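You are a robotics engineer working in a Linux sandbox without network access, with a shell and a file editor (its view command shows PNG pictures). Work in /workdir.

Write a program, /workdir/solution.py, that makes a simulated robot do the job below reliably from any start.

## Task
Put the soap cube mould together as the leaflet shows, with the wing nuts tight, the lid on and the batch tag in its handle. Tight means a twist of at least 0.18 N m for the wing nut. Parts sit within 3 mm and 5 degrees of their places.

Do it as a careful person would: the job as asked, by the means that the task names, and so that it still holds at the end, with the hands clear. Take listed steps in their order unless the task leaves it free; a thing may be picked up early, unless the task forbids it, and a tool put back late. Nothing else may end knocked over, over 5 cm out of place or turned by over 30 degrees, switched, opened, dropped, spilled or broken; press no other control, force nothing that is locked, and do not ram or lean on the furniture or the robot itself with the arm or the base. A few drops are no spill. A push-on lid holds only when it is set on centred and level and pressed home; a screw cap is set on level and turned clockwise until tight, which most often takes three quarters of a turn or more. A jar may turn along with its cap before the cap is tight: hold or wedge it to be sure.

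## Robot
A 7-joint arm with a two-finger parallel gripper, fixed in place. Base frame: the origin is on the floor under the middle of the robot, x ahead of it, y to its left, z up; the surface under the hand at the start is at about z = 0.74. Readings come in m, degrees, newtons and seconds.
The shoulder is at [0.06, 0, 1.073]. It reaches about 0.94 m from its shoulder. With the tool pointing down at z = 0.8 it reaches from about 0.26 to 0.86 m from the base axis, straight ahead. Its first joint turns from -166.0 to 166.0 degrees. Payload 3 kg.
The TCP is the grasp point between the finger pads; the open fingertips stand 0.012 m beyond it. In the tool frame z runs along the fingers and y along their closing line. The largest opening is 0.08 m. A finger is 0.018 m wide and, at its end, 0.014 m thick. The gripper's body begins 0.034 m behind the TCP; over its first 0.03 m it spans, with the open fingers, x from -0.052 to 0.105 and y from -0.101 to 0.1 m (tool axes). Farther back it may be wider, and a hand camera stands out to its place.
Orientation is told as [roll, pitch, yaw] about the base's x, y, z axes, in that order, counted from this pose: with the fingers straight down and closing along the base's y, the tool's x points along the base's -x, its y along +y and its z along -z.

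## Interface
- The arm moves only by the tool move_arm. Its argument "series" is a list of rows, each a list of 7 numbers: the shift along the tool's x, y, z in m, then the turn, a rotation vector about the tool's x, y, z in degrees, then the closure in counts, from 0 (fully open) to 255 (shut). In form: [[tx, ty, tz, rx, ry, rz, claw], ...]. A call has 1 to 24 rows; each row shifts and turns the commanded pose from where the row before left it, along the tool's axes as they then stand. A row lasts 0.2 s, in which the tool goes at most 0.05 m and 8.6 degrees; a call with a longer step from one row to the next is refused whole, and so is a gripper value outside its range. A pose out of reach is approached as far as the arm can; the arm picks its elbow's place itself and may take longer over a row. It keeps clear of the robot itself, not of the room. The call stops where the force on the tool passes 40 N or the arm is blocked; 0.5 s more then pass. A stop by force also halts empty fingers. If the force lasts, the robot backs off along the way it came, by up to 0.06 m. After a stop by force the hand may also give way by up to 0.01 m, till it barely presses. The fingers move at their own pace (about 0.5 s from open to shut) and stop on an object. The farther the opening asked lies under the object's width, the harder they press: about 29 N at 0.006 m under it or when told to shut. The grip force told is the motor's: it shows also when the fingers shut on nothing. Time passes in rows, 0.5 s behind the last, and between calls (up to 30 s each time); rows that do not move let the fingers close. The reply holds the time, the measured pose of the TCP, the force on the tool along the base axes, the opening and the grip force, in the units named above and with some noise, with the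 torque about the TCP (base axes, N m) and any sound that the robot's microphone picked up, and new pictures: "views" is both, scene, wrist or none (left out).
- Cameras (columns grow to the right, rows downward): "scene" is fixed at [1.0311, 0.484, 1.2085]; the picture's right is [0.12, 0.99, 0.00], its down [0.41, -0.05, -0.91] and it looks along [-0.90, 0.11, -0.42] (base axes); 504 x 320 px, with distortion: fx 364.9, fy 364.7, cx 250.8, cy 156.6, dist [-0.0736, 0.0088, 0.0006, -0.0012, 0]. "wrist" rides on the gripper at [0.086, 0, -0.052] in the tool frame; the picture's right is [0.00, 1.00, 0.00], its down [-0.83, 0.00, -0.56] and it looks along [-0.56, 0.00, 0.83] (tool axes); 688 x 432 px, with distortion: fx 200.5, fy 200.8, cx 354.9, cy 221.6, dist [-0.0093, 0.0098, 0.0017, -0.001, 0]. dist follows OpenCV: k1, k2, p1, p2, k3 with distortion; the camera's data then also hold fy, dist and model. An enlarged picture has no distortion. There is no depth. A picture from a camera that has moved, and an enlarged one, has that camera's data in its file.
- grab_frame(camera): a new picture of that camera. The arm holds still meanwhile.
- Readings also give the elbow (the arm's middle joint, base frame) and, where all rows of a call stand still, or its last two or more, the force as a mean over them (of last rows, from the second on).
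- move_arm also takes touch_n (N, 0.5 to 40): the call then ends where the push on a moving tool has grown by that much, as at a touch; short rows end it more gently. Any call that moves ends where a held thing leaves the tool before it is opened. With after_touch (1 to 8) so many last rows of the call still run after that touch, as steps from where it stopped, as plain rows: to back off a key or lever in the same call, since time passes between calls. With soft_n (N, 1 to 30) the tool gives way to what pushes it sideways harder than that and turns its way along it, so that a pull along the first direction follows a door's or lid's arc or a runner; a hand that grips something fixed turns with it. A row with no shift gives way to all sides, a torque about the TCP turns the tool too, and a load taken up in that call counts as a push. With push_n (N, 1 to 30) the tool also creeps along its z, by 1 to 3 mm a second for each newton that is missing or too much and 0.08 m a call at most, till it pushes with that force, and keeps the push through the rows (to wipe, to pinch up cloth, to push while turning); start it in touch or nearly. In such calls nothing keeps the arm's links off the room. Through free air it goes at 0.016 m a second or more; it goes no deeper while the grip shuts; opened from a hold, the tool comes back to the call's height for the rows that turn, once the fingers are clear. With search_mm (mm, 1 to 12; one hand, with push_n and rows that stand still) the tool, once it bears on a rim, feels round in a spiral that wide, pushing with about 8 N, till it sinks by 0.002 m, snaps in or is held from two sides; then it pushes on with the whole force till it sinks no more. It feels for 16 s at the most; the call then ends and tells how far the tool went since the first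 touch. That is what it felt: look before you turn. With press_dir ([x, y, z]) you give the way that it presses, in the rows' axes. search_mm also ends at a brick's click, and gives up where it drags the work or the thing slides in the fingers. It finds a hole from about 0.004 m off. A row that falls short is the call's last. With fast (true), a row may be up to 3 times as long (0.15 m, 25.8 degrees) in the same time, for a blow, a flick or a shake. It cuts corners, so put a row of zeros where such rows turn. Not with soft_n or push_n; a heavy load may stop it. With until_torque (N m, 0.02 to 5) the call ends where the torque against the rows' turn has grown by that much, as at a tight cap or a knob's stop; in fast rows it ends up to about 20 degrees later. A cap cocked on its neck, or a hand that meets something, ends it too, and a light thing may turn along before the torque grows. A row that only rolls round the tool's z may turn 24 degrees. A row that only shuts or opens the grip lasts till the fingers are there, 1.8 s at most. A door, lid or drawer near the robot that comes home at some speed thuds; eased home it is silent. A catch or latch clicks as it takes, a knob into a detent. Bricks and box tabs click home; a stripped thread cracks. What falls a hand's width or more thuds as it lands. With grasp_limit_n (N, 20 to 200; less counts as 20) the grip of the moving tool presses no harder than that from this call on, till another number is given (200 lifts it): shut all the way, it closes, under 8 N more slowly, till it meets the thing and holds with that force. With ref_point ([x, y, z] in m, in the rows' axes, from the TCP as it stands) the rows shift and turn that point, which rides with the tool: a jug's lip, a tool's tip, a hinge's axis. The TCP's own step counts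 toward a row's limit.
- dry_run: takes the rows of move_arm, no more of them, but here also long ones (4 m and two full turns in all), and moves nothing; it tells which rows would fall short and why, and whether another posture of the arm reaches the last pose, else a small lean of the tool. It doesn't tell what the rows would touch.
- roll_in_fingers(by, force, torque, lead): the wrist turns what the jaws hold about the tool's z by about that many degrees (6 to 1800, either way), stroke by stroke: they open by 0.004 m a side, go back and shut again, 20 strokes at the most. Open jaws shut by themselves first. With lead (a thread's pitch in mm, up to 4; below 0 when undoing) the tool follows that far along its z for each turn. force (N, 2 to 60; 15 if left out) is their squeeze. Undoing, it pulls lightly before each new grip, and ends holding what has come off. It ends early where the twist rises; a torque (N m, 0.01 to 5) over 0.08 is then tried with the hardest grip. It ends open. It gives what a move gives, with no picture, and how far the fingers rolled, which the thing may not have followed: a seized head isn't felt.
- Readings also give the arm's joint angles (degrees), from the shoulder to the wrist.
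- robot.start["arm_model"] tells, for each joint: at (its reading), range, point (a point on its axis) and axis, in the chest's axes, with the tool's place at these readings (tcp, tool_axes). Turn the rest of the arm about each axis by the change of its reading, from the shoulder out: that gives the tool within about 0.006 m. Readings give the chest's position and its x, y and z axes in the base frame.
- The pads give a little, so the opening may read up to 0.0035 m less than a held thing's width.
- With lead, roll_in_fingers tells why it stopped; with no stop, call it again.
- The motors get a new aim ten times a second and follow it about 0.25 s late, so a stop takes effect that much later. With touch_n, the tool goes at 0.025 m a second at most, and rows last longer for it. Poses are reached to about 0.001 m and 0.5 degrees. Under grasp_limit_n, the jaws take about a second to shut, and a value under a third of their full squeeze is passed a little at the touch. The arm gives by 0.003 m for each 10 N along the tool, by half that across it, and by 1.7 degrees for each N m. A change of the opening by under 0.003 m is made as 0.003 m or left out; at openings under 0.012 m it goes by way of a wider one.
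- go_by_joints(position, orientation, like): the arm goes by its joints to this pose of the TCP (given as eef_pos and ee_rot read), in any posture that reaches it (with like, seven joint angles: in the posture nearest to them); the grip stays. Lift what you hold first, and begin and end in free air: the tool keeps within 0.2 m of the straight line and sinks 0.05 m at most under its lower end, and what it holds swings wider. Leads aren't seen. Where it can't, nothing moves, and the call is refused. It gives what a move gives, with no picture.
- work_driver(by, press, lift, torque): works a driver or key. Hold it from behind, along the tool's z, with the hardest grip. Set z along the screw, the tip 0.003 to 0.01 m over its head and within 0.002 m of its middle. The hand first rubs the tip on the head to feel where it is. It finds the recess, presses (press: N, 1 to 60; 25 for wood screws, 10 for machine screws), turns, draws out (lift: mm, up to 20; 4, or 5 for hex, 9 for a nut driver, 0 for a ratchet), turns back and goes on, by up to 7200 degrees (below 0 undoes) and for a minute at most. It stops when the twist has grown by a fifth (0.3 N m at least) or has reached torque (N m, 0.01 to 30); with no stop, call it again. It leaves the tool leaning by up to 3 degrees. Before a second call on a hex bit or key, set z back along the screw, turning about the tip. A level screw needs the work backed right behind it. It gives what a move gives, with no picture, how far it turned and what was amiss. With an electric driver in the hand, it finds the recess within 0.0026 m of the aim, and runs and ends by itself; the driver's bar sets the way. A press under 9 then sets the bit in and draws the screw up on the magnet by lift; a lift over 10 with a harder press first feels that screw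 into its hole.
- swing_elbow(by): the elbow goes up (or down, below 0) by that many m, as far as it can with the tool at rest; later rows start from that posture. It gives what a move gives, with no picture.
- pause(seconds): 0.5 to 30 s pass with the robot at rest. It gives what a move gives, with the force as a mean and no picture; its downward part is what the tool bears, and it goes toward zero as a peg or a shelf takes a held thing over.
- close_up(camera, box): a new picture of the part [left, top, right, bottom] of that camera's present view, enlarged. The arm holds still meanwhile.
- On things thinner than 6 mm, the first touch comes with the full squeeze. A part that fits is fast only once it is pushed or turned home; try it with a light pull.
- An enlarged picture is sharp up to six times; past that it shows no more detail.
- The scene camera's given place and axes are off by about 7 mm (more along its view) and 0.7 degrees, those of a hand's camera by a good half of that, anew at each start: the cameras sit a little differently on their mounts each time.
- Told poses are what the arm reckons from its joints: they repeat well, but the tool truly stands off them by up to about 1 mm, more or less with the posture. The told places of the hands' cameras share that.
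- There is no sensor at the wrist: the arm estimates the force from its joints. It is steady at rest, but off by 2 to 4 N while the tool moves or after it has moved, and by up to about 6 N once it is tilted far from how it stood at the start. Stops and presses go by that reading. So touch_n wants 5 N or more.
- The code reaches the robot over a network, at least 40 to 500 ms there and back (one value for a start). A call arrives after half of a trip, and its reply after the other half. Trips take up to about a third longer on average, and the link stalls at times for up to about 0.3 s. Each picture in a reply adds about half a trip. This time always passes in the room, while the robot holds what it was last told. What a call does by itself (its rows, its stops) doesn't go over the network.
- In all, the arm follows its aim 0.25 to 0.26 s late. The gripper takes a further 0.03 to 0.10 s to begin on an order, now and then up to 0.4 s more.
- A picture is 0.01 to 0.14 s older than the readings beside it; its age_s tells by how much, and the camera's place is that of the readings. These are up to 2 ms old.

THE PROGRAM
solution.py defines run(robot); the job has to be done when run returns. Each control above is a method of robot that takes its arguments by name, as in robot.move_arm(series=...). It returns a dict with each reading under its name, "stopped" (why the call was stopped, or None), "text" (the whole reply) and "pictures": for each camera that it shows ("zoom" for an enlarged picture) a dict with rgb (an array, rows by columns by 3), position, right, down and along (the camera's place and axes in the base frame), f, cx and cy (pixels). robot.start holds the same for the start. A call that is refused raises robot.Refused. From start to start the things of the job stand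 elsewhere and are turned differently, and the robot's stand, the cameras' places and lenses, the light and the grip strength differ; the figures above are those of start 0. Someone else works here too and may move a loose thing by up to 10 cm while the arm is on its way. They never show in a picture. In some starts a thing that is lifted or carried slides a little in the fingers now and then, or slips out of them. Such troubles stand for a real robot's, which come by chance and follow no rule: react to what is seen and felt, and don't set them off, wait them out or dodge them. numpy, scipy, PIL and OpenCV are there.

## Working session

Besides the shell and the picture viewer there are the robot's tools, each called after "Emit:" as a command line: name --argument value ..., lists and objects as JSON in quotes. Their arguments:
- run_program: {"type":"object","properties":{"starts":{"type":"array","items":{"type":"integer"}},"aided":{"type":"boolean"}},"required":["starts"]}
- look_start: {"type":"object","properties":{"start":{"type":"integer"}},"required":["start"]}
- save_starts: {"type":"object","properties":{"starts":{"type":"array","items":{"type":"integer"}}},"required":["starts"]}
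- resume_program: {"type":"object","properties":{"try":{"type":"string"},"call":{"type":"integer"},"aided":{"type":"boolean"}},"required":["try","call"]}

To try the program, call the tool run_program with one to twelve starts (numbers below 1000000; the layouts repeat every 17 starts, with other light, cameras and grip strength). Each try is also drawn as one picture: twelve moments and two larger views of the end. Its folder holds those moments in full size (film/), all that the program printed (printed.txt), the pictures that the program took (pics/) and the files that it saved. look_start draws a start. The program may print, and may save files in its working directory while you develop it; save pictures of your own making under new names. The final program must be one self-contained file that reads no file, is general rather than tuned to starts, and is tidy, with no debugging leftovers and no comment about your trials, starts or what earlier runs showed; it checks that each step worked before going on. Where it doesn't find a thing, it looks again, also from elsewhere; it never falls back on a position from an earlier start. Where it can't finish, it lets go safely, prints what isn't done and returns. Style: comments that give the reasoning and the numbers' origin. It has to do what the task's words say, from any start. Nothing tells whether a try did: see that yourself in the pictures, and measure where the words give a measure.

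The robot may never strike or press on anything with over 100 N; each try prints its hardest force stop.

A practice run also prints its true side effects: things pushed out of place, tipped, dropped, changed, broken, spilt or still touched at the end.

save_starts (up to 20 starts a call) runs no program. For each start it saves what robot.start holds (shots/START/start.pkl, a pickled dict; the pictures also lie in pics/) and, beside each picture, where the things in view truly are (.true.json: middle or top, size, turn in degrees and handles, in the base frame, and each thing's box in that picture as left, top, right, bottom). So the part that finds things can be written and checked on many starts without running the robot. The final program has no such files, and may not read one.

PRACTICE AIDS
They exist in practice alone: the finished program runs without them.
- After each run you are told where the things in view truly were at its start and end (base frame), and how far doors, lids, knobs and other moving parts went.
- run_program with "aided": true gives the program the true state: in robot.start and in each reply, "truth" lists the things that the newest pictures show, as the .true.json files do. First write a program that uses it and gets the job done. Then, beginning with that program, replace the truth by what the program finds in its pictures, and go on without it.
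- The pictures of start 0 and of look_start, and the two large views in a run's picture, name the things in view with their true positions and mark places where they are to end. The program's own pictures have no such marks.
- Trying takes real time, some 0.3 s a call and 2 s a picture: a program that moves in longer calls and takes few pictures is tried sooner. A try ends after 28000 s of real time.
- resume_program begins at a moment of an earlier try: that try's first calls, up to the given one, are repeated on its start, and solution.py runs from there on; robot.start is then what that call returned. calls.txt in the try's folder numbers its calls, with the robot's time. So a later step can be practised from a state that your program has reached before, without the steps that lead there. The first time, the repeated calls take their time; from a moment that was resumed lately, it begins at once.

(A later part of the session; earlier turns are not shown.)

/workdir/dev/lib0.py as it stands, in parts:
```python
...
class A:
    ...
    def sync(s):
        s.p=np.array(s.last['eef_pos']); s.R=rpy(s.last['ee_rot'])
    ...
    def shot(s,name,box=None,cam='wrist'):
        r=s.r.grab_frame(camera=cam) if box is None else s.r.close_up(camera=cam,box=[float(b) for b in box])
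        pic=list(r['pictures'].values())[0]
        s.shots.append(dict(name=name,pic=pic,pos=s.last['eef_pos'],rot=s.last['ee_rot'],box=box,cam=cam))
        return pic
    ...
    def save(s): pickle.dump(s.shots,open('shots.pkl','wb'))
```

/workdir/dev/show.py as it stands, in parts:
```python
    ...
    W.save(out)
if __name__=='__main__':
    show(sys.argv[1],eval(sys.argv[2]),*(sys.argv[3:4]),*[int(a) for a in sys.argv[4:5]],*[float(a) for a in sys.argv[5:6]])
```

View /workdir/m1.png

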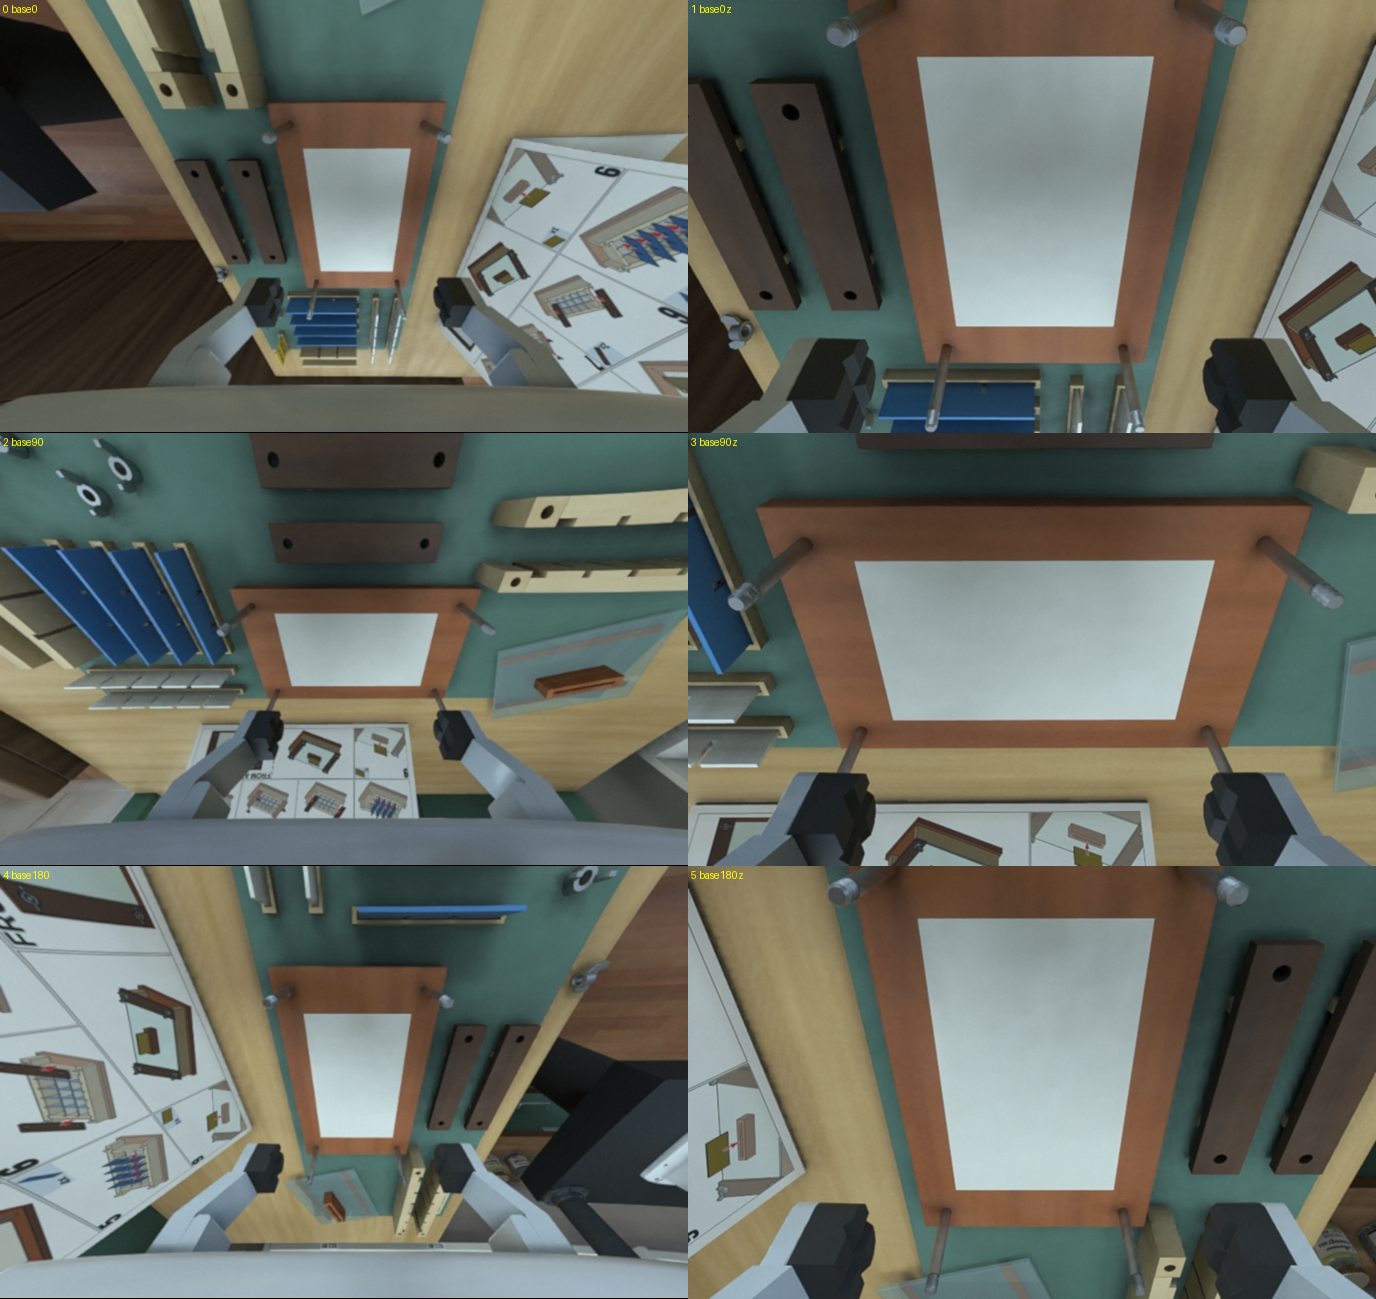

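View /workdir/m2.png

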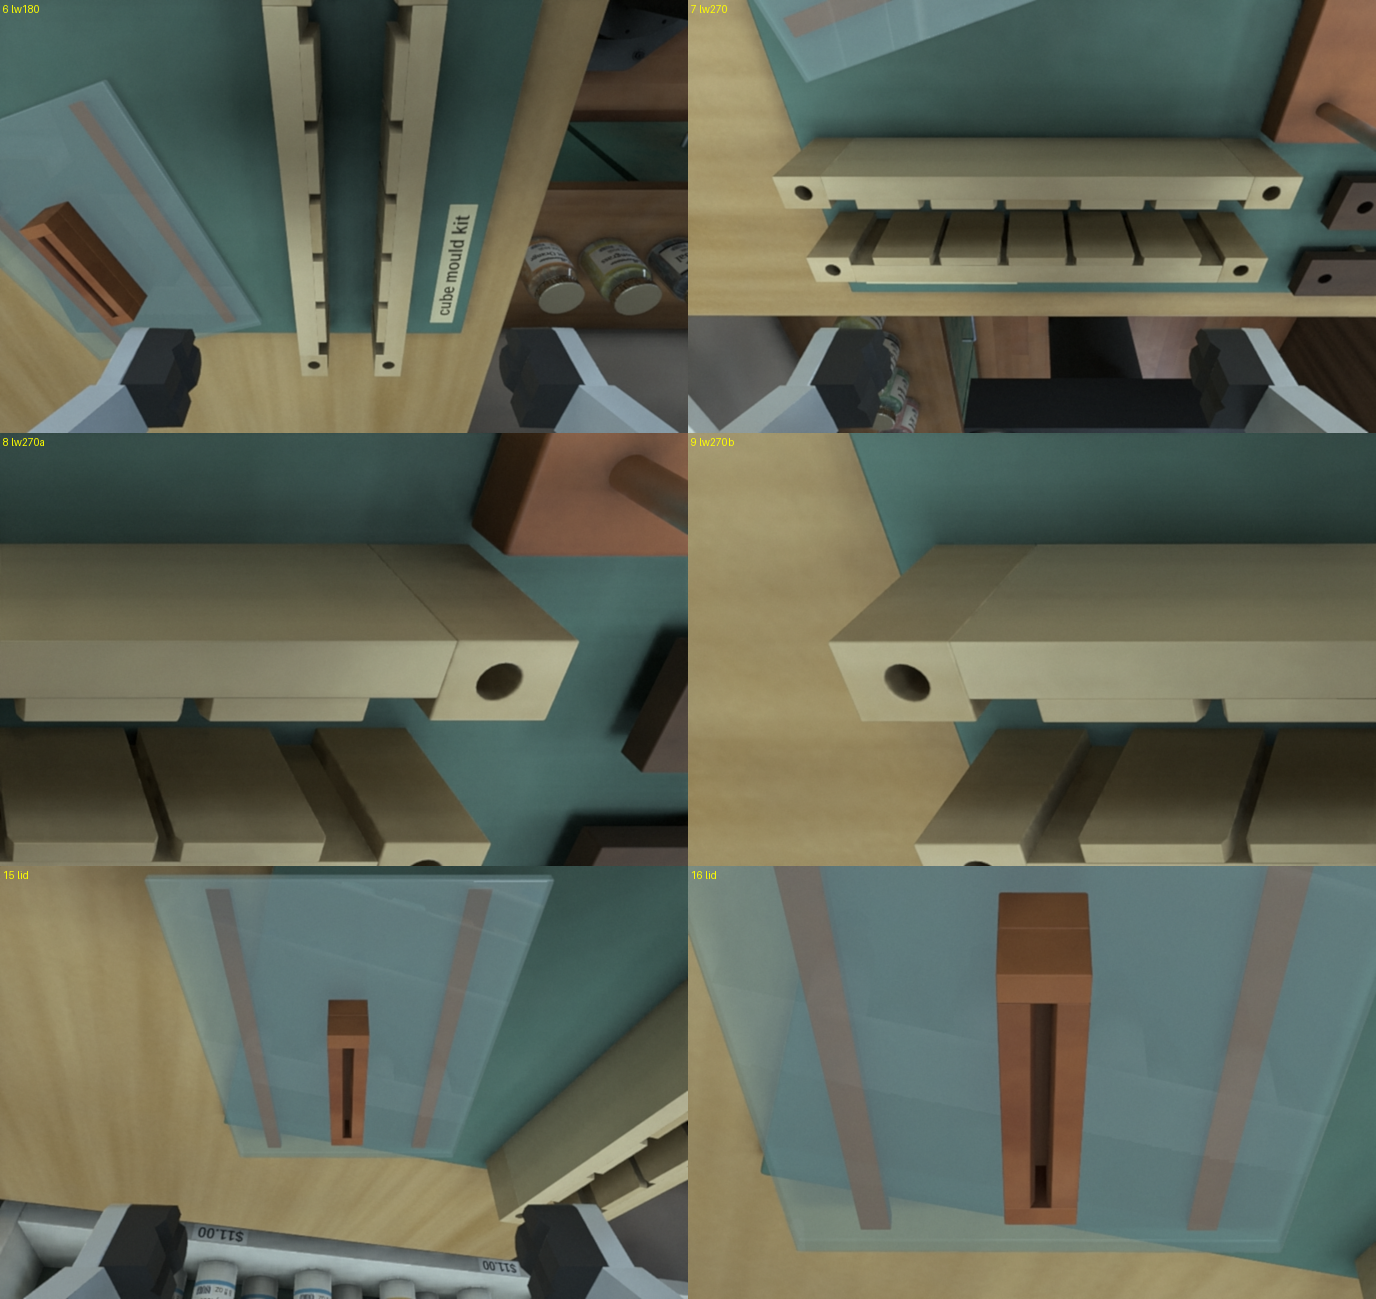

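View /workdir/m3.png

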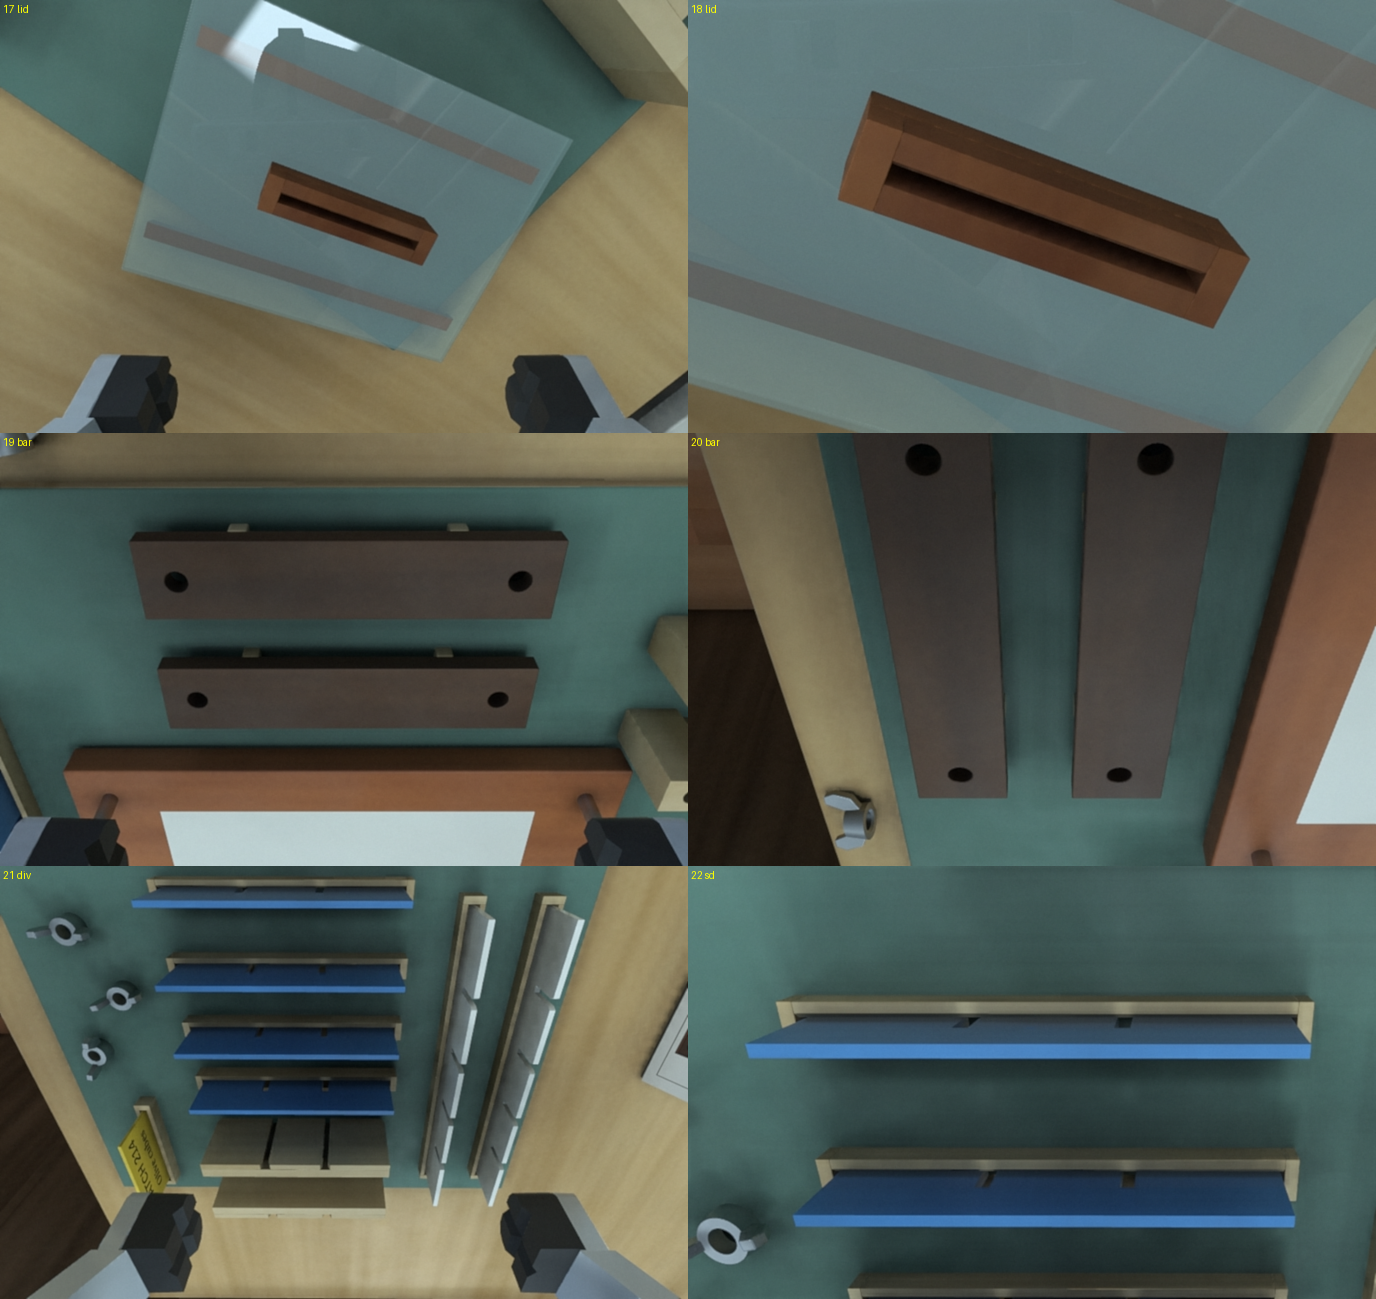

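View /workdir/m4.png

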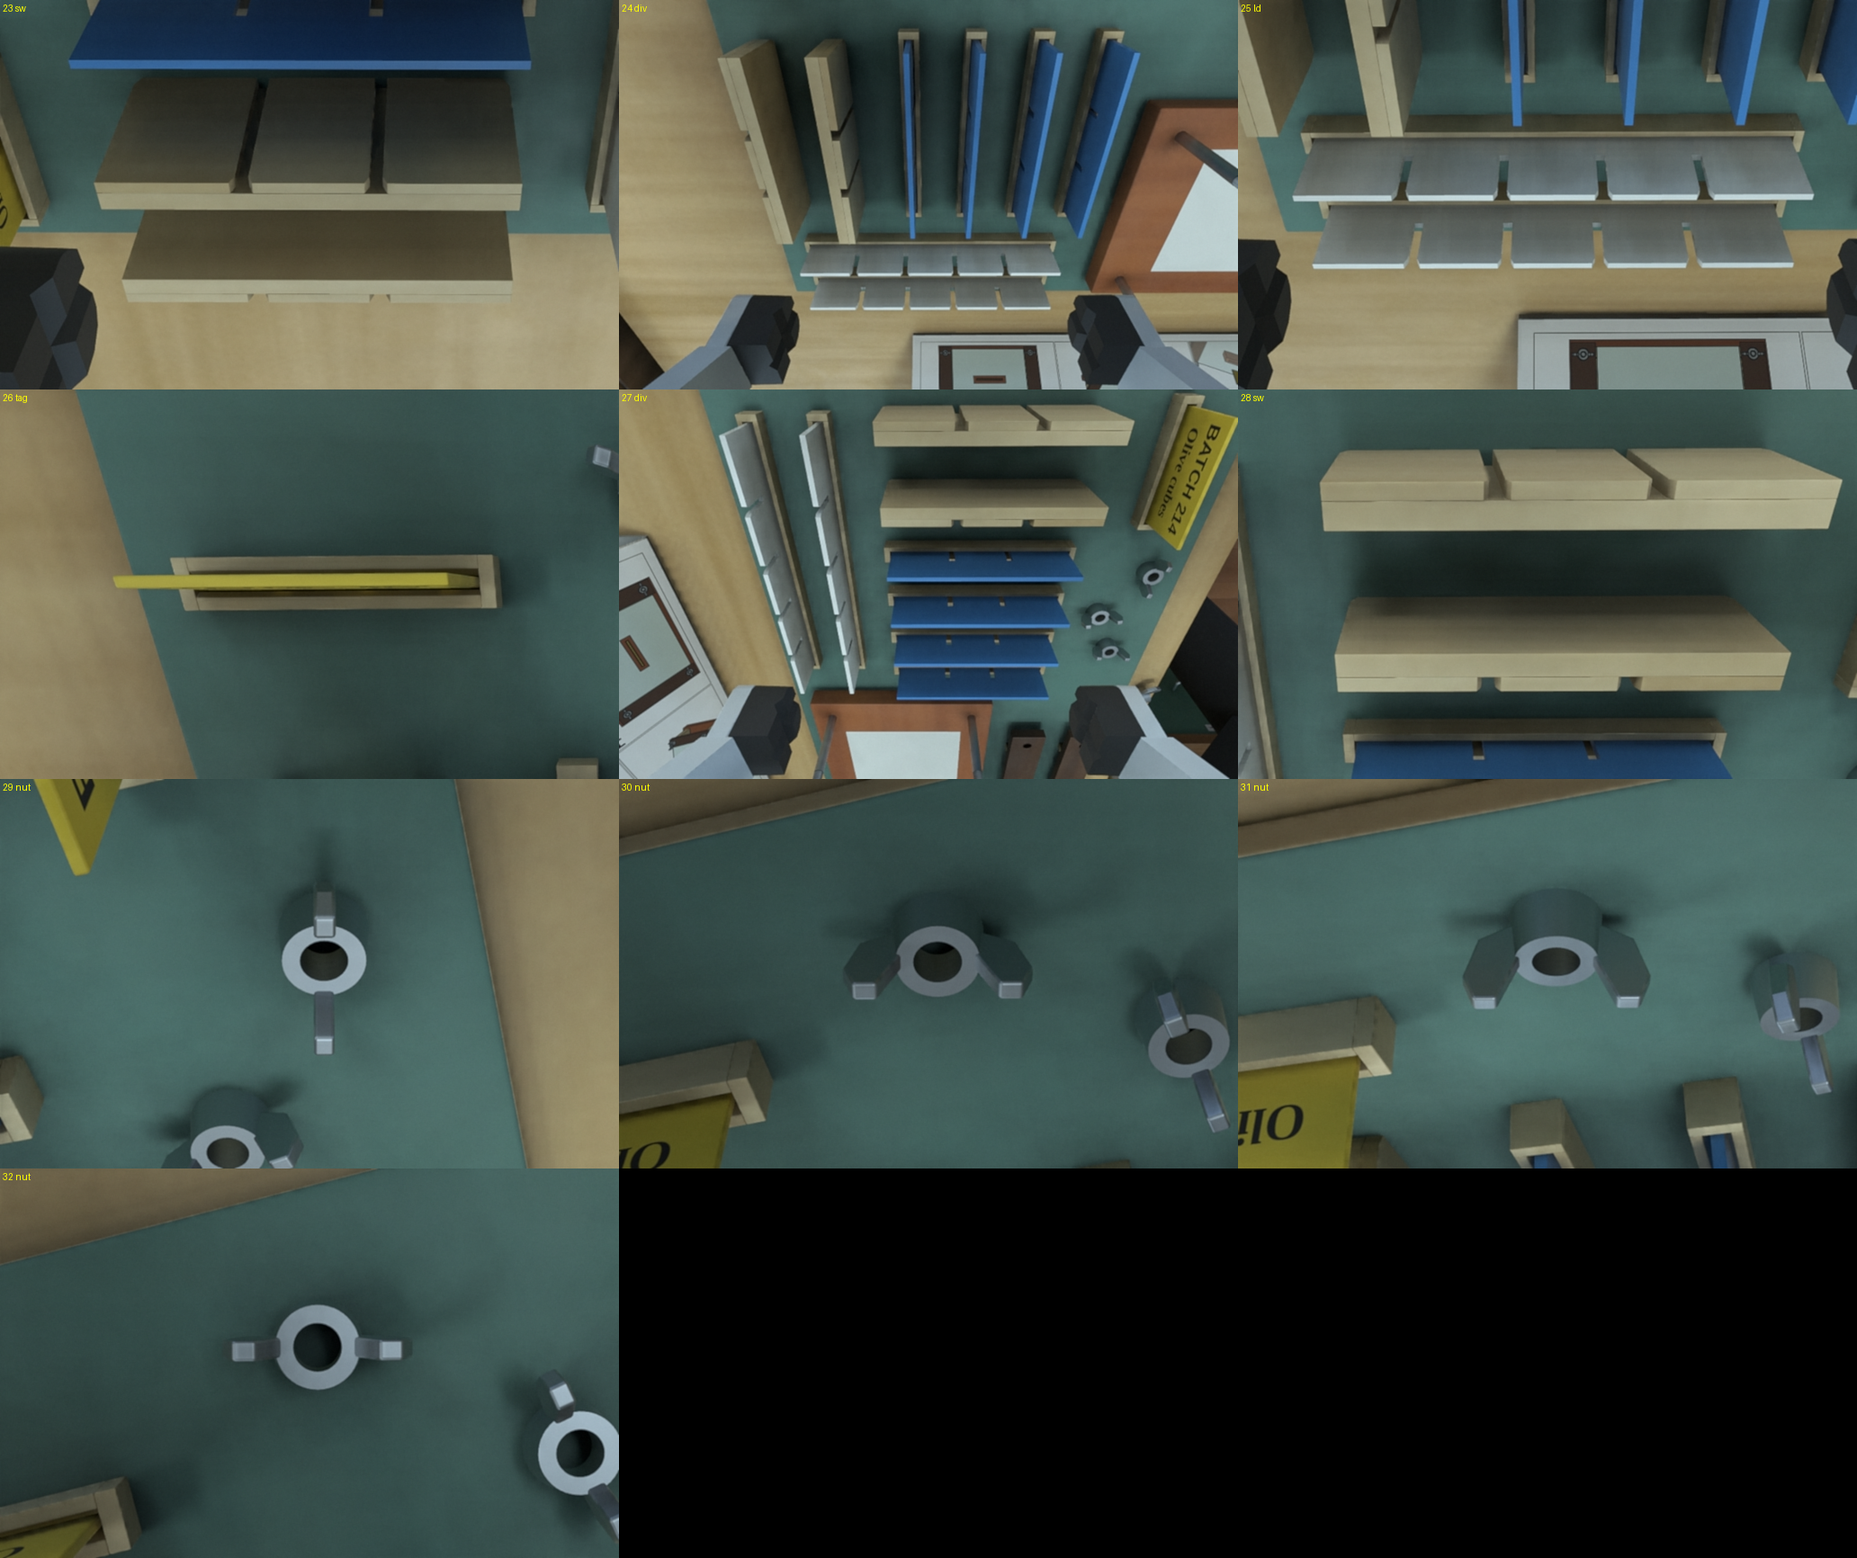

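```bash
cd /workdir; python3 -c "
import pickle,numpy as np
np.set_printoptions(precision=4,suppress=True,linewidth=150)
for s in range(17):
    d=pickle.load(open(f'shots/{s}/start.pkl','rb'))
    p=d['pictures']['wrist']; T=np.array(d['arm_model']['tool_axes']).T
    T=np.array(d['chest axes']).T@T
    C=np.array([p['right'],p['down'],p['along']]).T
    print(s,(T.T@C).T.ravel(),T.T@(p['position']-d['eef_pos']),p['f'],p['fy'],p['cx'],p['cy'],p['dist'],d['gripper_width'])
S=pickle.load(open('runs/005_start0/shots.pkl','rb'))
for s in S[:9]: print(s['name'],s['box'],s['pos'],s['rot'],{k:v for k,v in s['pic'].items() if k!='rgb'},s['pic']['rgb'].shape)
"
```

```text
0 [-0.0006  1.      0.0011 -0.827   0.0001 -0.5622 -0.5622 -0.0012  0.827 ] [ 0.0864 -0.0015 -0.0516] 200.5 200.8 354.9 221.6 [-0.0093  0.0098  0.0017 -0.001   0.    ] 0.0799
1 [-0.0026  1.     -0.0008 -0.8271 -0.0027 -0.562  -0.562  -0.0008  0.8271] [ 0.086  -0.0016 -0.052 ] 200.5 200.8 354.9 221.6 [-0.0093  0.0098  0.0017 -0.001   0.    ] 0.08
2 [ 0.0009  1.     -0.0019 -0.8264 -0.0004 -0.563  -0.563   0.0021  0.8264] [ 0.0858 -0.0016 -0.0519] 200.5 200.8 354.9 221.6 [-0.0093  0.0098  0.0017 -0.001   0.    ] 0.0801
3 [ 0.0004  1.     -0.0006 -0.827   0.     -0.5623 -0.5623  0.0007  0.827 ] [ 0.0861 -0.0018 -0.0517] 200.5 200.8 354.9 221.6 [-0.0093  0.0098  0.0017 -0.001   0.    ] 0.0801
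4 [ 0.0013  1.      0.0011 -0.8277  0.0017 -0.5613 -0.5613 -0.0002  0.8277] [ 0.086  -0.0014 -0.0517] 200.5 200.8 354.9 221.6 [-0.0093  0.0098  0.0017 -0.001   0.    ] 0.0799
5 [-0.002   1.      0.0009 -0.827  -0.0012 -0.5621 -0.5621 -0.0017  0.827 ] [ 0.0859 -0.0018 -0.0518] 200.5 200.8 354.9 221.6 [-0.0093  0.0098  0.0017 -0.001   0.    ] 0.0799
6 [ 0.0004  1.     -0.0011 -0.8263 -0.0003 -0.5632 -0.5632  0.0012  0.8263] [ 0.0862 -0.0013 -0.0519] 200.5 200.8 354.9 221.6 [-0.0093  0.0098  0.0017 -0.001   0.    ] 0.08
7 [ 0.002   1.      0.0014 -0.8269  0.0025 -0.5624 -0.5624  0.      0.8269] [ 0.0861 -0.0016 -0.0518] 200.5 200.8 354.9 221.6 [-0.0093  0.0098  0.0017 -0.001   0.    ] 0.0799
8 [-0.0006  1.     -0.0003 -0.8267 -0.0006 -0.5626 -0.5626 -0.0001  0.8267] [ 0.0862 -0.0016 -0.0519] 200.5 200.8 354.9 221.6 [-0.0093  0.0098  0.0017 -0.001   0.    ] 0.0799
9 [ 0.0006  1.      0.0005 -0.8274  0.0007 -0.5616 -0.5616 -0.0001  0.8274] [ 0.0861 -0.0016 -0.0517] 200.5 200.8 354.9 221.6 [-0.0093  0.0098  0.0017 -0.001   0.    ] 0.08
10 [-0.0013  1.      0.0007 -0.8274 -0.0007 -0.5617 -0.5617 -0.0013  0.8274] [ 0.0859 -0.0017 -0.0515] 200.5 200.8 354.9 221.6 [-0.0093  0.0098  0.0017 -0.001   0.    ] 0.08
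11 [-0.0015  1.      0.0024 -0.8268  0.0001 -0.5624 -0.5625 -0.0027  0.8268] [ 0.0859 -0.0017 -0.0518] 200.5 200.8 354.9 221.6 [-0.0093  0.0098  0.0017 -0.001   0.    ] 0.0801
12 [-0.0004  1.     -0.001  -0.8264 -0.0009 -0.5631 -0.5631  0.0006  0.8264] [ 0.0858 -0.0014 -0.0519] 200.5 200.8 354.9 221.6 [-0.0093  0.0098  0.0017 -0.001   0.    ] 0.0799
13 [ 0.      1.     -0.0001 -0.8273 -0.     -0.5617 -0.5617  0.0002  0.8273] [ 0.0859 -0.0016 -0.0517] 200.5 200.8 354.9 221.6 [-0.0093  0.0098  0.0017 -0.001   0.    ] 0.0799
14 [-0.0005  1.      0.     -0.8272 -0.0004 -0.5618 -0.5618 -0.0003  0.8272] [ 0.0859 -0.0016 -0.0519] 200.5 200.8 354.9 221.6 [-0.0093  0.0098  0.0017 -0.001   0.    ] 0.08
15 [ 0.0011  1.     -0.0002 -0.8275  0.0008 -0.5615 -0.5615  0.0007  0.8275] [ 0.086  -0.0015 -0.0518] 200.5 200.8 354.9 221.6 [-0.0093  0.0098  0.0017 -0.001   0.    ] 0.08
16 [ 0.0008  1.     -0.0014 -0.8264 -0.0002 -0.5631 -0.5631  0.0016  0.8263] [ 0.0859 -0.0014 -0.0517] 200.5 200.8 354.9 221.6 [-0.0093  0.0098  0.0017 -0.001   0.    ] 0.08
base0 None [0.0928, 0.6705, 0.9447] [-0.2, 0.0, -0.1] {'position': array([0.0065, 0.6691, 0.996 ]), 'right': array([ 0.002 ,  1.    , -0.0041]), 'down': array([0.8267, 0.0006, 0.5627]), 'along': array([ 0.5627, -0.0046, -0.8267]), 'f': 200.5, 'cx': 354.9, 'cy': 221.6, 'fy': 200.8, 'dist': array([-0.0093,  0.0098,  0.0017, -0.001 ,  0.    ]), 'model': 'radial', 'age_s': 0.038} (432, 688, 3)
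base0z [np.float64(198.71736911456586), np.float64(123.78122225754537), np.float64(511.4446418418386), np.float64(320.1448586211817)] [0.0928, 0.6705, 0.9447] [-0.2, 0.0, -0.1] {'position': array([0.0065, 0.6689, 0.9958]), 'right': array([ 0.0018,  1.    , -0.0031]), 'down': array([0.8267, 0.0002, 0.5626]), 'along': array([ 0.5626, -0.0037, -0.8267]), 'f': 440.1, 'cx': 342.7, 'cy': 216.6, 'age_s': 0.048} (433, 688, 3)
base90 None [0.1655, 0.5988, 0.9442] [0.2, -0.1, 90.1] {'position': array([0.1677, 0.5124, 0.9956]), 'right': array([-1.    , -0.0003,  0.0039]), 'down': array([0.0019, 0.8269, 0.5623]), 'along': array([-0.0034,  0.5623, -0.8269]), 'f': 200.5, 'cx': 354.9, 'cy': 221.6, 'fy': 200.8, 'dist': array([-0.0093,  0.0098,  0.0017, -0.001 ,  0.    ]), 'model': 'radial', 'age_s': 0.037} (432, 688, 3)
base90z [np.float64(198.35687209423529), np.float64(123.15554537840625), np.float64(511.08414482150795), np.float64(319.5191817420426)] [0.1655, 0.5988, 0.9442] [0.2, -0.1, 90.1] {'position': array([0.1677, 0.5124, 0.9955]), 'right': array([-1.    ,  0.0002,  0.0039]), 'down': array([0.0023, 0.8269, 0.5623]), 'along': array([-0.0031,  0.5623, -0.8269]), 'f': 440.1, 'cx': 343.3, 'cy': 217.8, 'age_s': 0.047} (433, 688, 3)
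base180 None [0.237, 0.6703, 0.9446] [0.0, 0.3, -179.9] {'position': array([0.3228, 0.6716, 0.9969]), 'right': array([ 0.0009, -1.    ,  0.0014]), 'down': array([-0.8297, -0.    ,  0.5582]), 'along': array([-0.5582, -0.0018, -0.8297]), 'f': 200.5, 'cx': 354.9, 'cy': 221.6, 'fy': 200.8, 'dist': array([-0.0093,  0.0098,  0.0017, -0.001 ,  0.    ]), 'model': 'radial', 'age_s': 0.029} (432, 688, 3)
base180z [np.float64(198.66094075407537), np.float64(124.41065638650291), np.float64(511.3882134813481), np.float64(320.77429275013924)] [0.237, 0.6703, 0.9446] [0.0, 0.3, -179.9] {'position': array([0.3226, 0.6715, 0.9967]), 'right': array([ 0.0001, -1.    ,  0.0016]), 'down': array([-0.8296,  0.0008,  0.5584]), 'along': array([-0.5584, -0.0014, -0.8295]), 'f': 440.1, 'cx': 342.7, 'cy': 215.1, 'age_s': 0.029} (433, 688, 3)
lw180 [np.float64(183.13194778673483), np.float64(113.51883236704015), np.float64(527.1319477867348), np.float64(329.51883236704015)] [-0.0669, 0.5396, 0.9258] [-0.2, 0.1, 179.8] {'position': array([0.0189, 0.541 , 0.9778]), 'right': array([-0.0032, -1.    , -0.0026]), 'down': array([-0.8269,  0.0011,  0.5624]), 'along': array([-0.5624,  0.004 , -0.8269]), 'f': 400.5, 'cx': 342.7, 'cy': 217.4, 'age_s': 0.044} (433, 688, 3)
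lw270 [np.float64(182.2799309981914), np.float64(113.26857808127988), np.float64(526.2799309981914), np.float64(329.2685780812799)] [-0.1146, 0.5894, 0.9264] [0.1, -0.3, -89.9] {'position': array([-0.1163,  0.6756,  0.9776]), 'right': array([1.    , 0.0011, 0.0008]), 'down': array([ 0.0004, -0.8232,  0.5678]), 'along': array([ 0.0012, -0.5678, -0.8232]), 'f': 400.5, 'cx': 344.2, 'cy': 217.8, 'age_s': 0.026} (433, 688, 3)
lw270a [np.float64(374.17339778579185), np.float64(159.81911812008298), np.float64(511.7733977857919), np.float64(246.219118120083)] [-0.1146, 0.5894, 0.9264] [0.1, -0.3, -89.9] {'position': array([-0.116 ,  0.6755,  0.9776]), 'right': array([ 1.    , -0.0001,  0.0007]), 'down': array([-0.0005, -0.8233,  0.5676]), 'along': array([ 0.0005, -0.5676, -0.8233]), 'f': 997.0, 'cx': -96.1, 'cy': 310.1, 'age_s': 0.026} (433, 688, 3)
```

```bash
cd /workdir; cat > dev/meas.py <<'EOF'
import numpy as np, cv2, pickle
from scipy.spatial.transform import Rotation as Rot
from scipy.optimize import least_squares
from scipy.ndimage import map_coordinates, gaussian_filter1d
np.set_printoptions(precision=3,suppress=True,linewidth=170)
def orth(M):
    u,_,v=np.linalg.svd(M); return u@v
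class V:
    def __init__(s,pic):
        s.pic=pic; s.R=orth(np.array([pic['right'],pic['down'],pic['along']]).T); s.p=np.array(pic['position'])
        s.f=np.array([pic['f'],pic.get('fy',pic['f'])]); s.c=np.array([pic['cx'],pic['cy']]); s.d=pic.get('dist')
        s.rgb=pic['rgb']; s.im=s.rgb.astype(np.float32)
    def pose(s,m): return s.R@Rot.from_rotvec(m[3:6]).as_matrix(), s.p+s.R@m[:3]
    def proj(s,P,m,dc=0):
        R,p=s.pose(m); q=(np.asarray(P)-p)@R; x=q[...,:2]/q[...,2:]
        if s.d is not None:
            k1,k2,p1,p2,k3=s.d; r=(x**2).sum(-1); a,b=x[...,0],x[...,1]; g=1+k1*r+k2*r*r+k3*r**3
            x=np.stack([a*g+2*p1*a*b+p2*(r+2*a*a),b*g+p1*(r+2*b*b)+2*p2*a*b],-1)
        return x*s.f+s.c+dc
    def ray(s,uv,m):
        R,p=s.pose(m); x=(np.asarray(uv,float)-s.c)/s.f
        return p,np.concatenate([x,np.ones_like(x[...,:1])],-1)@R.T
    def onz(s,uv,z,m):
        p,d=s.ray(uv,m); return p+d*((z-p[2])/d[...,2:])
    def rect(s,m,o,ex,ey,w,h,res):
        u,v=np.meshgrid((np.arange(int(w/res)+1)*res-w/2),-(np.arange(int(h/res)+1)*res-h/2))
        P=np.array(o)+u[...,None]*np.array(ex)+v[...,None]*np.array(ey)
        uv=s.proj(P,m).astype(np.float32)
        return cv2.remap(s.rgb,uv[...,0],uv[...,1],cv2.INTER_CUBIC)
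def edges(v,m,A,B,n,rng,sign=0):
    t=(np.arange(n)+.5)/n*.9+.05; P=A+t[:,None]*(B-A)
    u=v.proj(P,m); u2=v.proj(P+(B-A)*1e-3,m); T=u2-u; T/=np.linalg.norm(T,axis=1)[:,None]; N=np.c_[-T[:,1],T[:,0]]
    s=np.arange(-rng-3,rng+3.01,.25); k=np.linspace(-3,3,7)
    q=u[:,None,None]+s[None,:,None,None]*N[:,None,None]+k[None,None,:,None]*T[:,None,None]
    pr=np.stack([map_coordinates(v.im[...,c],[q[...,1],q[...,0]],order=1,cval=np.nan) for c in range(3)],-1).mean(2)
    g=np.linalg.norm(gaussian_filter1d(pr,3,axis=1,order=1),axis=-1)[:,12:-12]*4; s=s[12:-12]
    ok=np.isfinite(g).all(1); g=np.nan_to_num(g); j=np.clip(g.argmax(1),1,len(s)-2); i=np.arange(n)
    a,b,c=g[i,j-1],g[i,j],g[i,j+1]; o=s[j]+.25*.5*(a-c)/(a-2*b+c-1e-9)
    ok&=(b>3)&(abs(o)<rng-.3)
    return t[ok],(u+o[:,None]*N)[ok],N[ok]
EOF
cat > dev/t1.py <<'EOF'
import sys; sys.path.insert(0,'dev')
from meas import *
S=pickle.load(open('runs/005_start0/shots.pkl','rb'))
vs=[V(S[i]['pic']) for i in (0,1,2,3,4,5,19,24,27)]
# x: mount6, bx,by,bz,yaw, lx,ly, dcu,dcv
def segs(x):
    R=Rot.from_euler('z',x[9]).as_matrix(); o=x[6:9]; out=[]
    for hx,hy,z in ((x[10],x[11],0),):
        c=[o+R@np.array([a*hx,b*hy,z]) for a,b in ((1,1),(-1,1),(-1,-1),(1,-1))]
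        out+=[(c[i],c[(i+1)%4]) for i in range(4)]
    return out
x=np.r_[np.zeros(6),.165,.67,.765,0,.101,.06,0,0]
for it,rng in enumerate((14,8,4,2,2)):
    obs=[]
    for vi,v in enumerate(vs):
        for k,(A,B) in enumerate(segs(x)):
            t,u,N=edges(v,x[:6],A,B,20,rng)
            if len(t): obs.append((vi,k,t,u,N))
    def res(x):
        sg=segs(x); r=[]
        for vi,k,t,u,N in obs:
            A,B=sg[k]; r.append(((vs[vi].proj(A+t[:,None]*(B-A),x[:6])-u)*N).sum(1)/vs[vi].f[0]*280)
        return np.concatenate(r+[x[:3]/.004*.3,x[3:6]/.007*.3,x[12:],[(x[8]-.765)*1000]])
    x=least_squares(res,x,loss='soft_l1',f_scale=.3,x_scale=1e-3).x
    print(x*1000,np.median(abs(res(x))))
sg=segs(x)
for vi,k,t,u,N in obs:
    A,B=sg[k]; r=((vs[vi].proj(A+t[:,None]*(B-A),x[:6])-u)*N).sum(1); print(vi,k,len(t),np.round([np.median(r),r.std(),np.polyfit(t,r,1)[0] if len(t)>3 else 0],2))
np.save('dev/m0.npy',x[:6])
EOF
python3 dev/t1.py
```

```text
[ -0.244  -0.717   0.345  -5.652  -1.346   0.531 165.758 669.253 764.91   -0.311 100.198  60.298   0.      0.   ] 0.21635330710088602
[ -0.263  -0.72    0.364  -5.659  -1.278   0.495 165.759 669.253 764.909  -0.269 100.193  60.293   0.      0.   ] 0.21636043004726802
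[ -0.244  -0.718   0.357  -5.654  -1.345   0.524 165.757 669.254 764.909  -0.317 100.193  60.295   0.      0.   ] 0.21758530450233024
[ -0.251  -0.715   0.358  -5.646  -1.32    0.515 165.757 669.254 764.909  -0.303 100.193  60.295   0.      0.   ] 0.21630370551437664
[ -0.251  -0.715   0.358  -5.646  -1.32    0.515 165.757 669.254 764.909  -0.303 100.193  60.295   0.      0.   ] 0.2163247434836511
0 0 20 [0.08 0.07 0.22]
0 1 20 [-0.31  0.07  0.14]
0 2 20 [-0.07  0.06 -0.09]
0 3 20 [ 0.08  0.08 -0.22]
1 0 20 [-0.59  0.06  0.23]
1 1 20 [0.44 0.09 0.28]
1 2 20 [ 0.68  0.08 -0.3 ]
1 3 20 [-0.5   0.06 -0.05]
2 0 20 [ 0.22  0.06 -0.19]
2 1 20 [0.35 0.04 0.08]
2 2 20 [-0.23  0.06  0.06]
2 3 20 [-0.27  0.04 -0.  ]
3 0 20 [-0.04  0.06  0.15]
3 1 20 [-0.03  0.03  0.12]
3 2 20 [0.45 0.05 0.01]
3 3 20 [-0.02  0.02  0.  ]
4 0 20 [-0.15  0.06 -0.05]
4 1 20 [-0.13  0.12 -0.39]
4 2 20 [0.01 0.06 0.1 ]
4 3 20 [-0.09  0.02  0.04]
5 0 20 [ 0.36  0.03 -0.09]
5 1 20 [-0.36  0.05 -0.17]
5 2 20 [-0.18  0.06  0.22]
5 3 20 [ 0.55  0.04 -0.1 ]
6 1 7 [-0.15  0.01  0.07]
6 2 20 [-0.92  0.02 -0.04]
6 3 7 [ 1.4   0.01 -0.1 ]
7 0 7 [ 0.13  0.02 -0.07]
7 2 1 [0.12 0.   0.  ]
7 3 20 [ 0.13  0.08 -0.19]
8 0 9 [-0.15  0.02  0.02]
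8 2 9 [0.24 0.04 0.2 ]
8 3 20 [-0.    0.08 -0.32]
```

```bash
cd /workdir; cat > dev/t2.py <<'EOF'
import sys; sys.path.insert(0,'dev')
from meas import *
from PIL import Image
S=pickle.load(open('runs/005_start0/shots.pkl','rb')); m=np.load('dev/m0.npy')
def grid(im,w,h,res,step=.005,lab=2):
    im=np.ascontiguousarray(np.clip((im/255.)**.75*280,0,255).astype(np.uint8)); H,W=im.shape[:2]
    ov=im.copy()
    for k in range(-100,101):
        x=int(round((k*step+w/2)/res)); y=int(round((h/2-k*step)/res))
        if 0<=x<W:
            cv2.line(ov,(x,0),(x,H),(255,0,0) if k%lab==0 else (255,255,0),1)
            if k%lab==0: cv2.putText(im,f'{k*step*1000:.0f}',(x+2,12),0,.4,(255,255,255))
        if 0<=y<H:
            cv2.line(ov,(0,y),(W,y),(255,0,0) if k%lab==0 else (255,255,0),1)
            if k%lab==0: cv2.putText(im,f'{k*step*1000:.0f}',(2,y-2),0,.4,(255,255,255))
    return cv2.addWeighted(im,.75,ov,.25,0)
def R(i,o,ex,ey,w,h,res,**k): return grid(V(S[i]['pic']).rect(m,o,ex,ey,w,h,res),w,h,res,**k)
def stack(ims,out):
    W=max(i.shape[1] for i in ims); Image.fromarray(np.vstack([np.pad(i,((0,4),(0,W-i.shape[1]),(0,0))) for i in ims])).save(out)
X,Y,Z=np.eye(3)
if __name__=='__main__':
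  o=np.array([.0007,-.0007,0])
  stack([R(7,o+[-.115,.565,.799],X,Y,.3,.03,.0002),R(8,o+[-.115+.1,.565,.799],X,Y,.12,.03,.00008),R(8,o+[-.115+.1,.52,.774],X,Z,.12,.056,.0001),
   R(28,o+[.565,.605,.799],Y,-X,.14,.02,.0001),R(23,o+[.514,.605,.774],Y,Z,.14,.056,.00016)],'m1.png')
EOF
python3 dev/t2.py
```

```text
(no output)
```

View /workdir/m1.png

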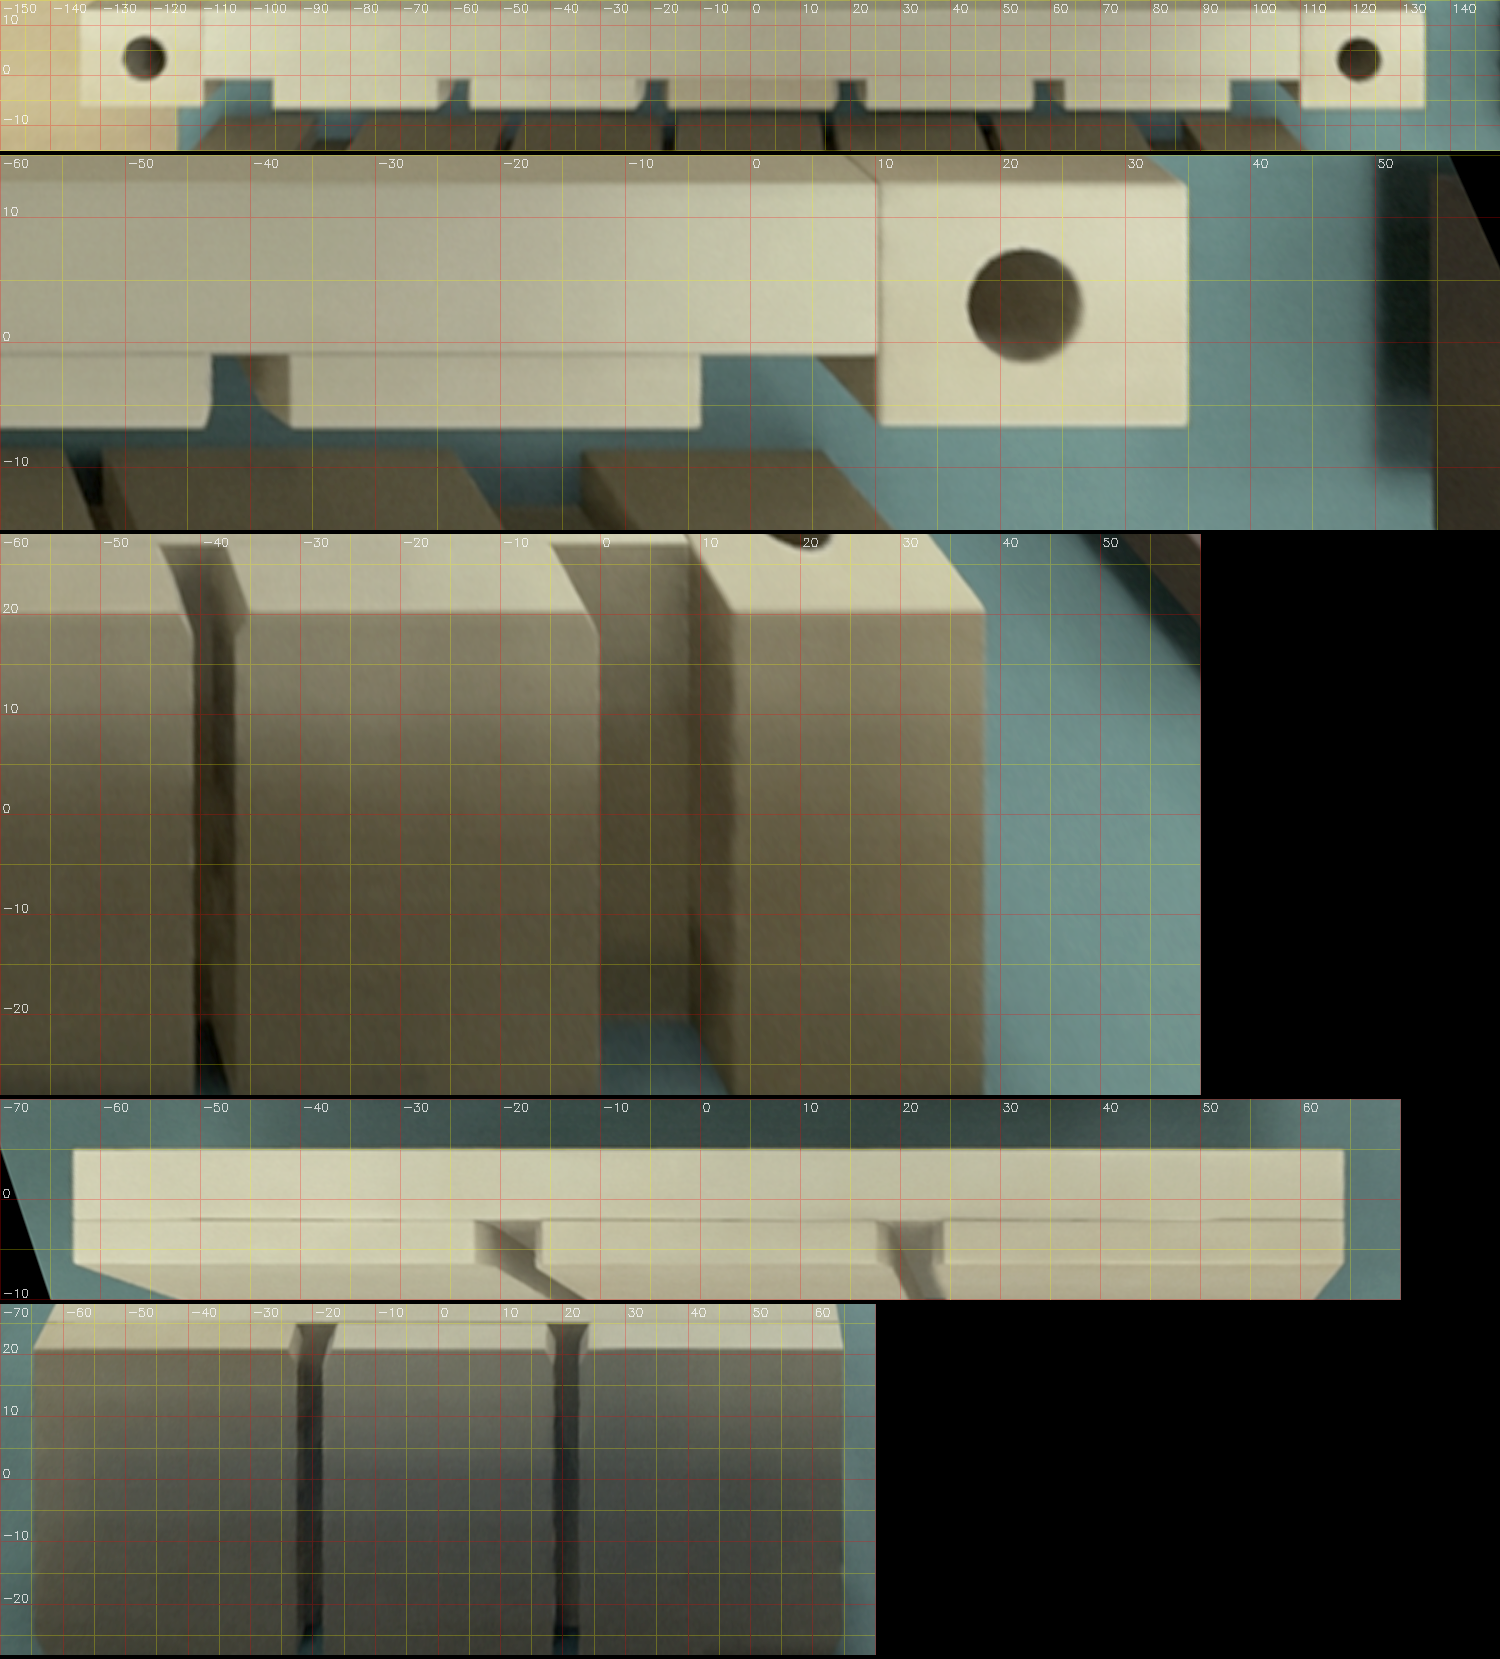

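```bash
cd /workdir; cat dev/lib0.py - > solution.py <<'EOF'
def run(robot):
    a=A(robot)
    r=robot.go_by_joints(position=[0.165,0.6,0.95],orientation=[0,0,0],like=[80,20,0,110,0,50,80]); a.last=r; print(r['text']); a.sync()
    def raw(rows,**k):
        r=robot.move_arm(series=rows,**k); a.last=r; a.sync()
        print(np.round(np.sum(rows,0)[:6]*[1e3,1e3,1e3,1,1,1],2),'->',r['t'],np.round((np.array(r['eef_pos'])-[.165,.6,.95])*1e3,1),r['ee_rot'],r['wrist_force'],r['wrist_torque'],r['stopped'])
        return r
    for i in range(3): raw([[0,0,0,0,0,0,0]])
    for d in (.0003,.0003,.0003,.0003,-.0003,-.0003,-.0003,-.0003,.001,-.001): raw([[d,0,0,0,0,0,0]])
    for d in (.0003,.0003,.0003,-.0003,-.0003,-.0003,.001,-.001): raw([[0,d,0,0,0,0,0]])
    for d in (.1,.1,.1,-.1,-.1,-.1,.5,-.5): raw([[0,0,0,0,0,d,0]])
    for d in (.2,.2,-.2,-.2): raw([[0,0,0,0,d,0,0]])
    for i in range(6): raw([[0,0,0.005,0,0,0,0]])
    for i in range(3): raw([[0,0,-0.01,0,0,0,0]])
    raw([[0,0,0.005,0,0,0,0]]*6,touch_n=6)
    raw([[0,0,0,0,0,0,0]]*3)
    r=robot.pause(seconds=2); print(r['text'])
    raw([[0,0.04,0,0,0,0,0]]*2);raw([[0,-0.04,0,0,0,0,0]]*2);raw([[0,0,0,0,0,0,0]])
    r=robot.dry_run(series=[[0,0,0,0,0,90,0],[0.3,0,0,0,0,0,0]]); print(r)
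    for c in (100,200,230,245,255,0):
        r=raw([[0,0,0,0,0,0,c]]); print(c,r['gripper_width'],r['gripper_force']); a.shot(f'c{c}',[200,230,520,431])
        if c in (0,255): a.shot(f's{c}',[170,20,290,96],'scene')
    r=robot.go_by_joints(position=[0.165,0.6,0.95],orientation=[0,0,90],like=[80,20,0,110,0,50,-10]); a.last=r; print(r['text']); a.sync()
    a.shot(f's',None,'scene');a.shot(f's',[170,20,330,121],'scene')
    a.save()
EOF
```

```text
(no output)
```

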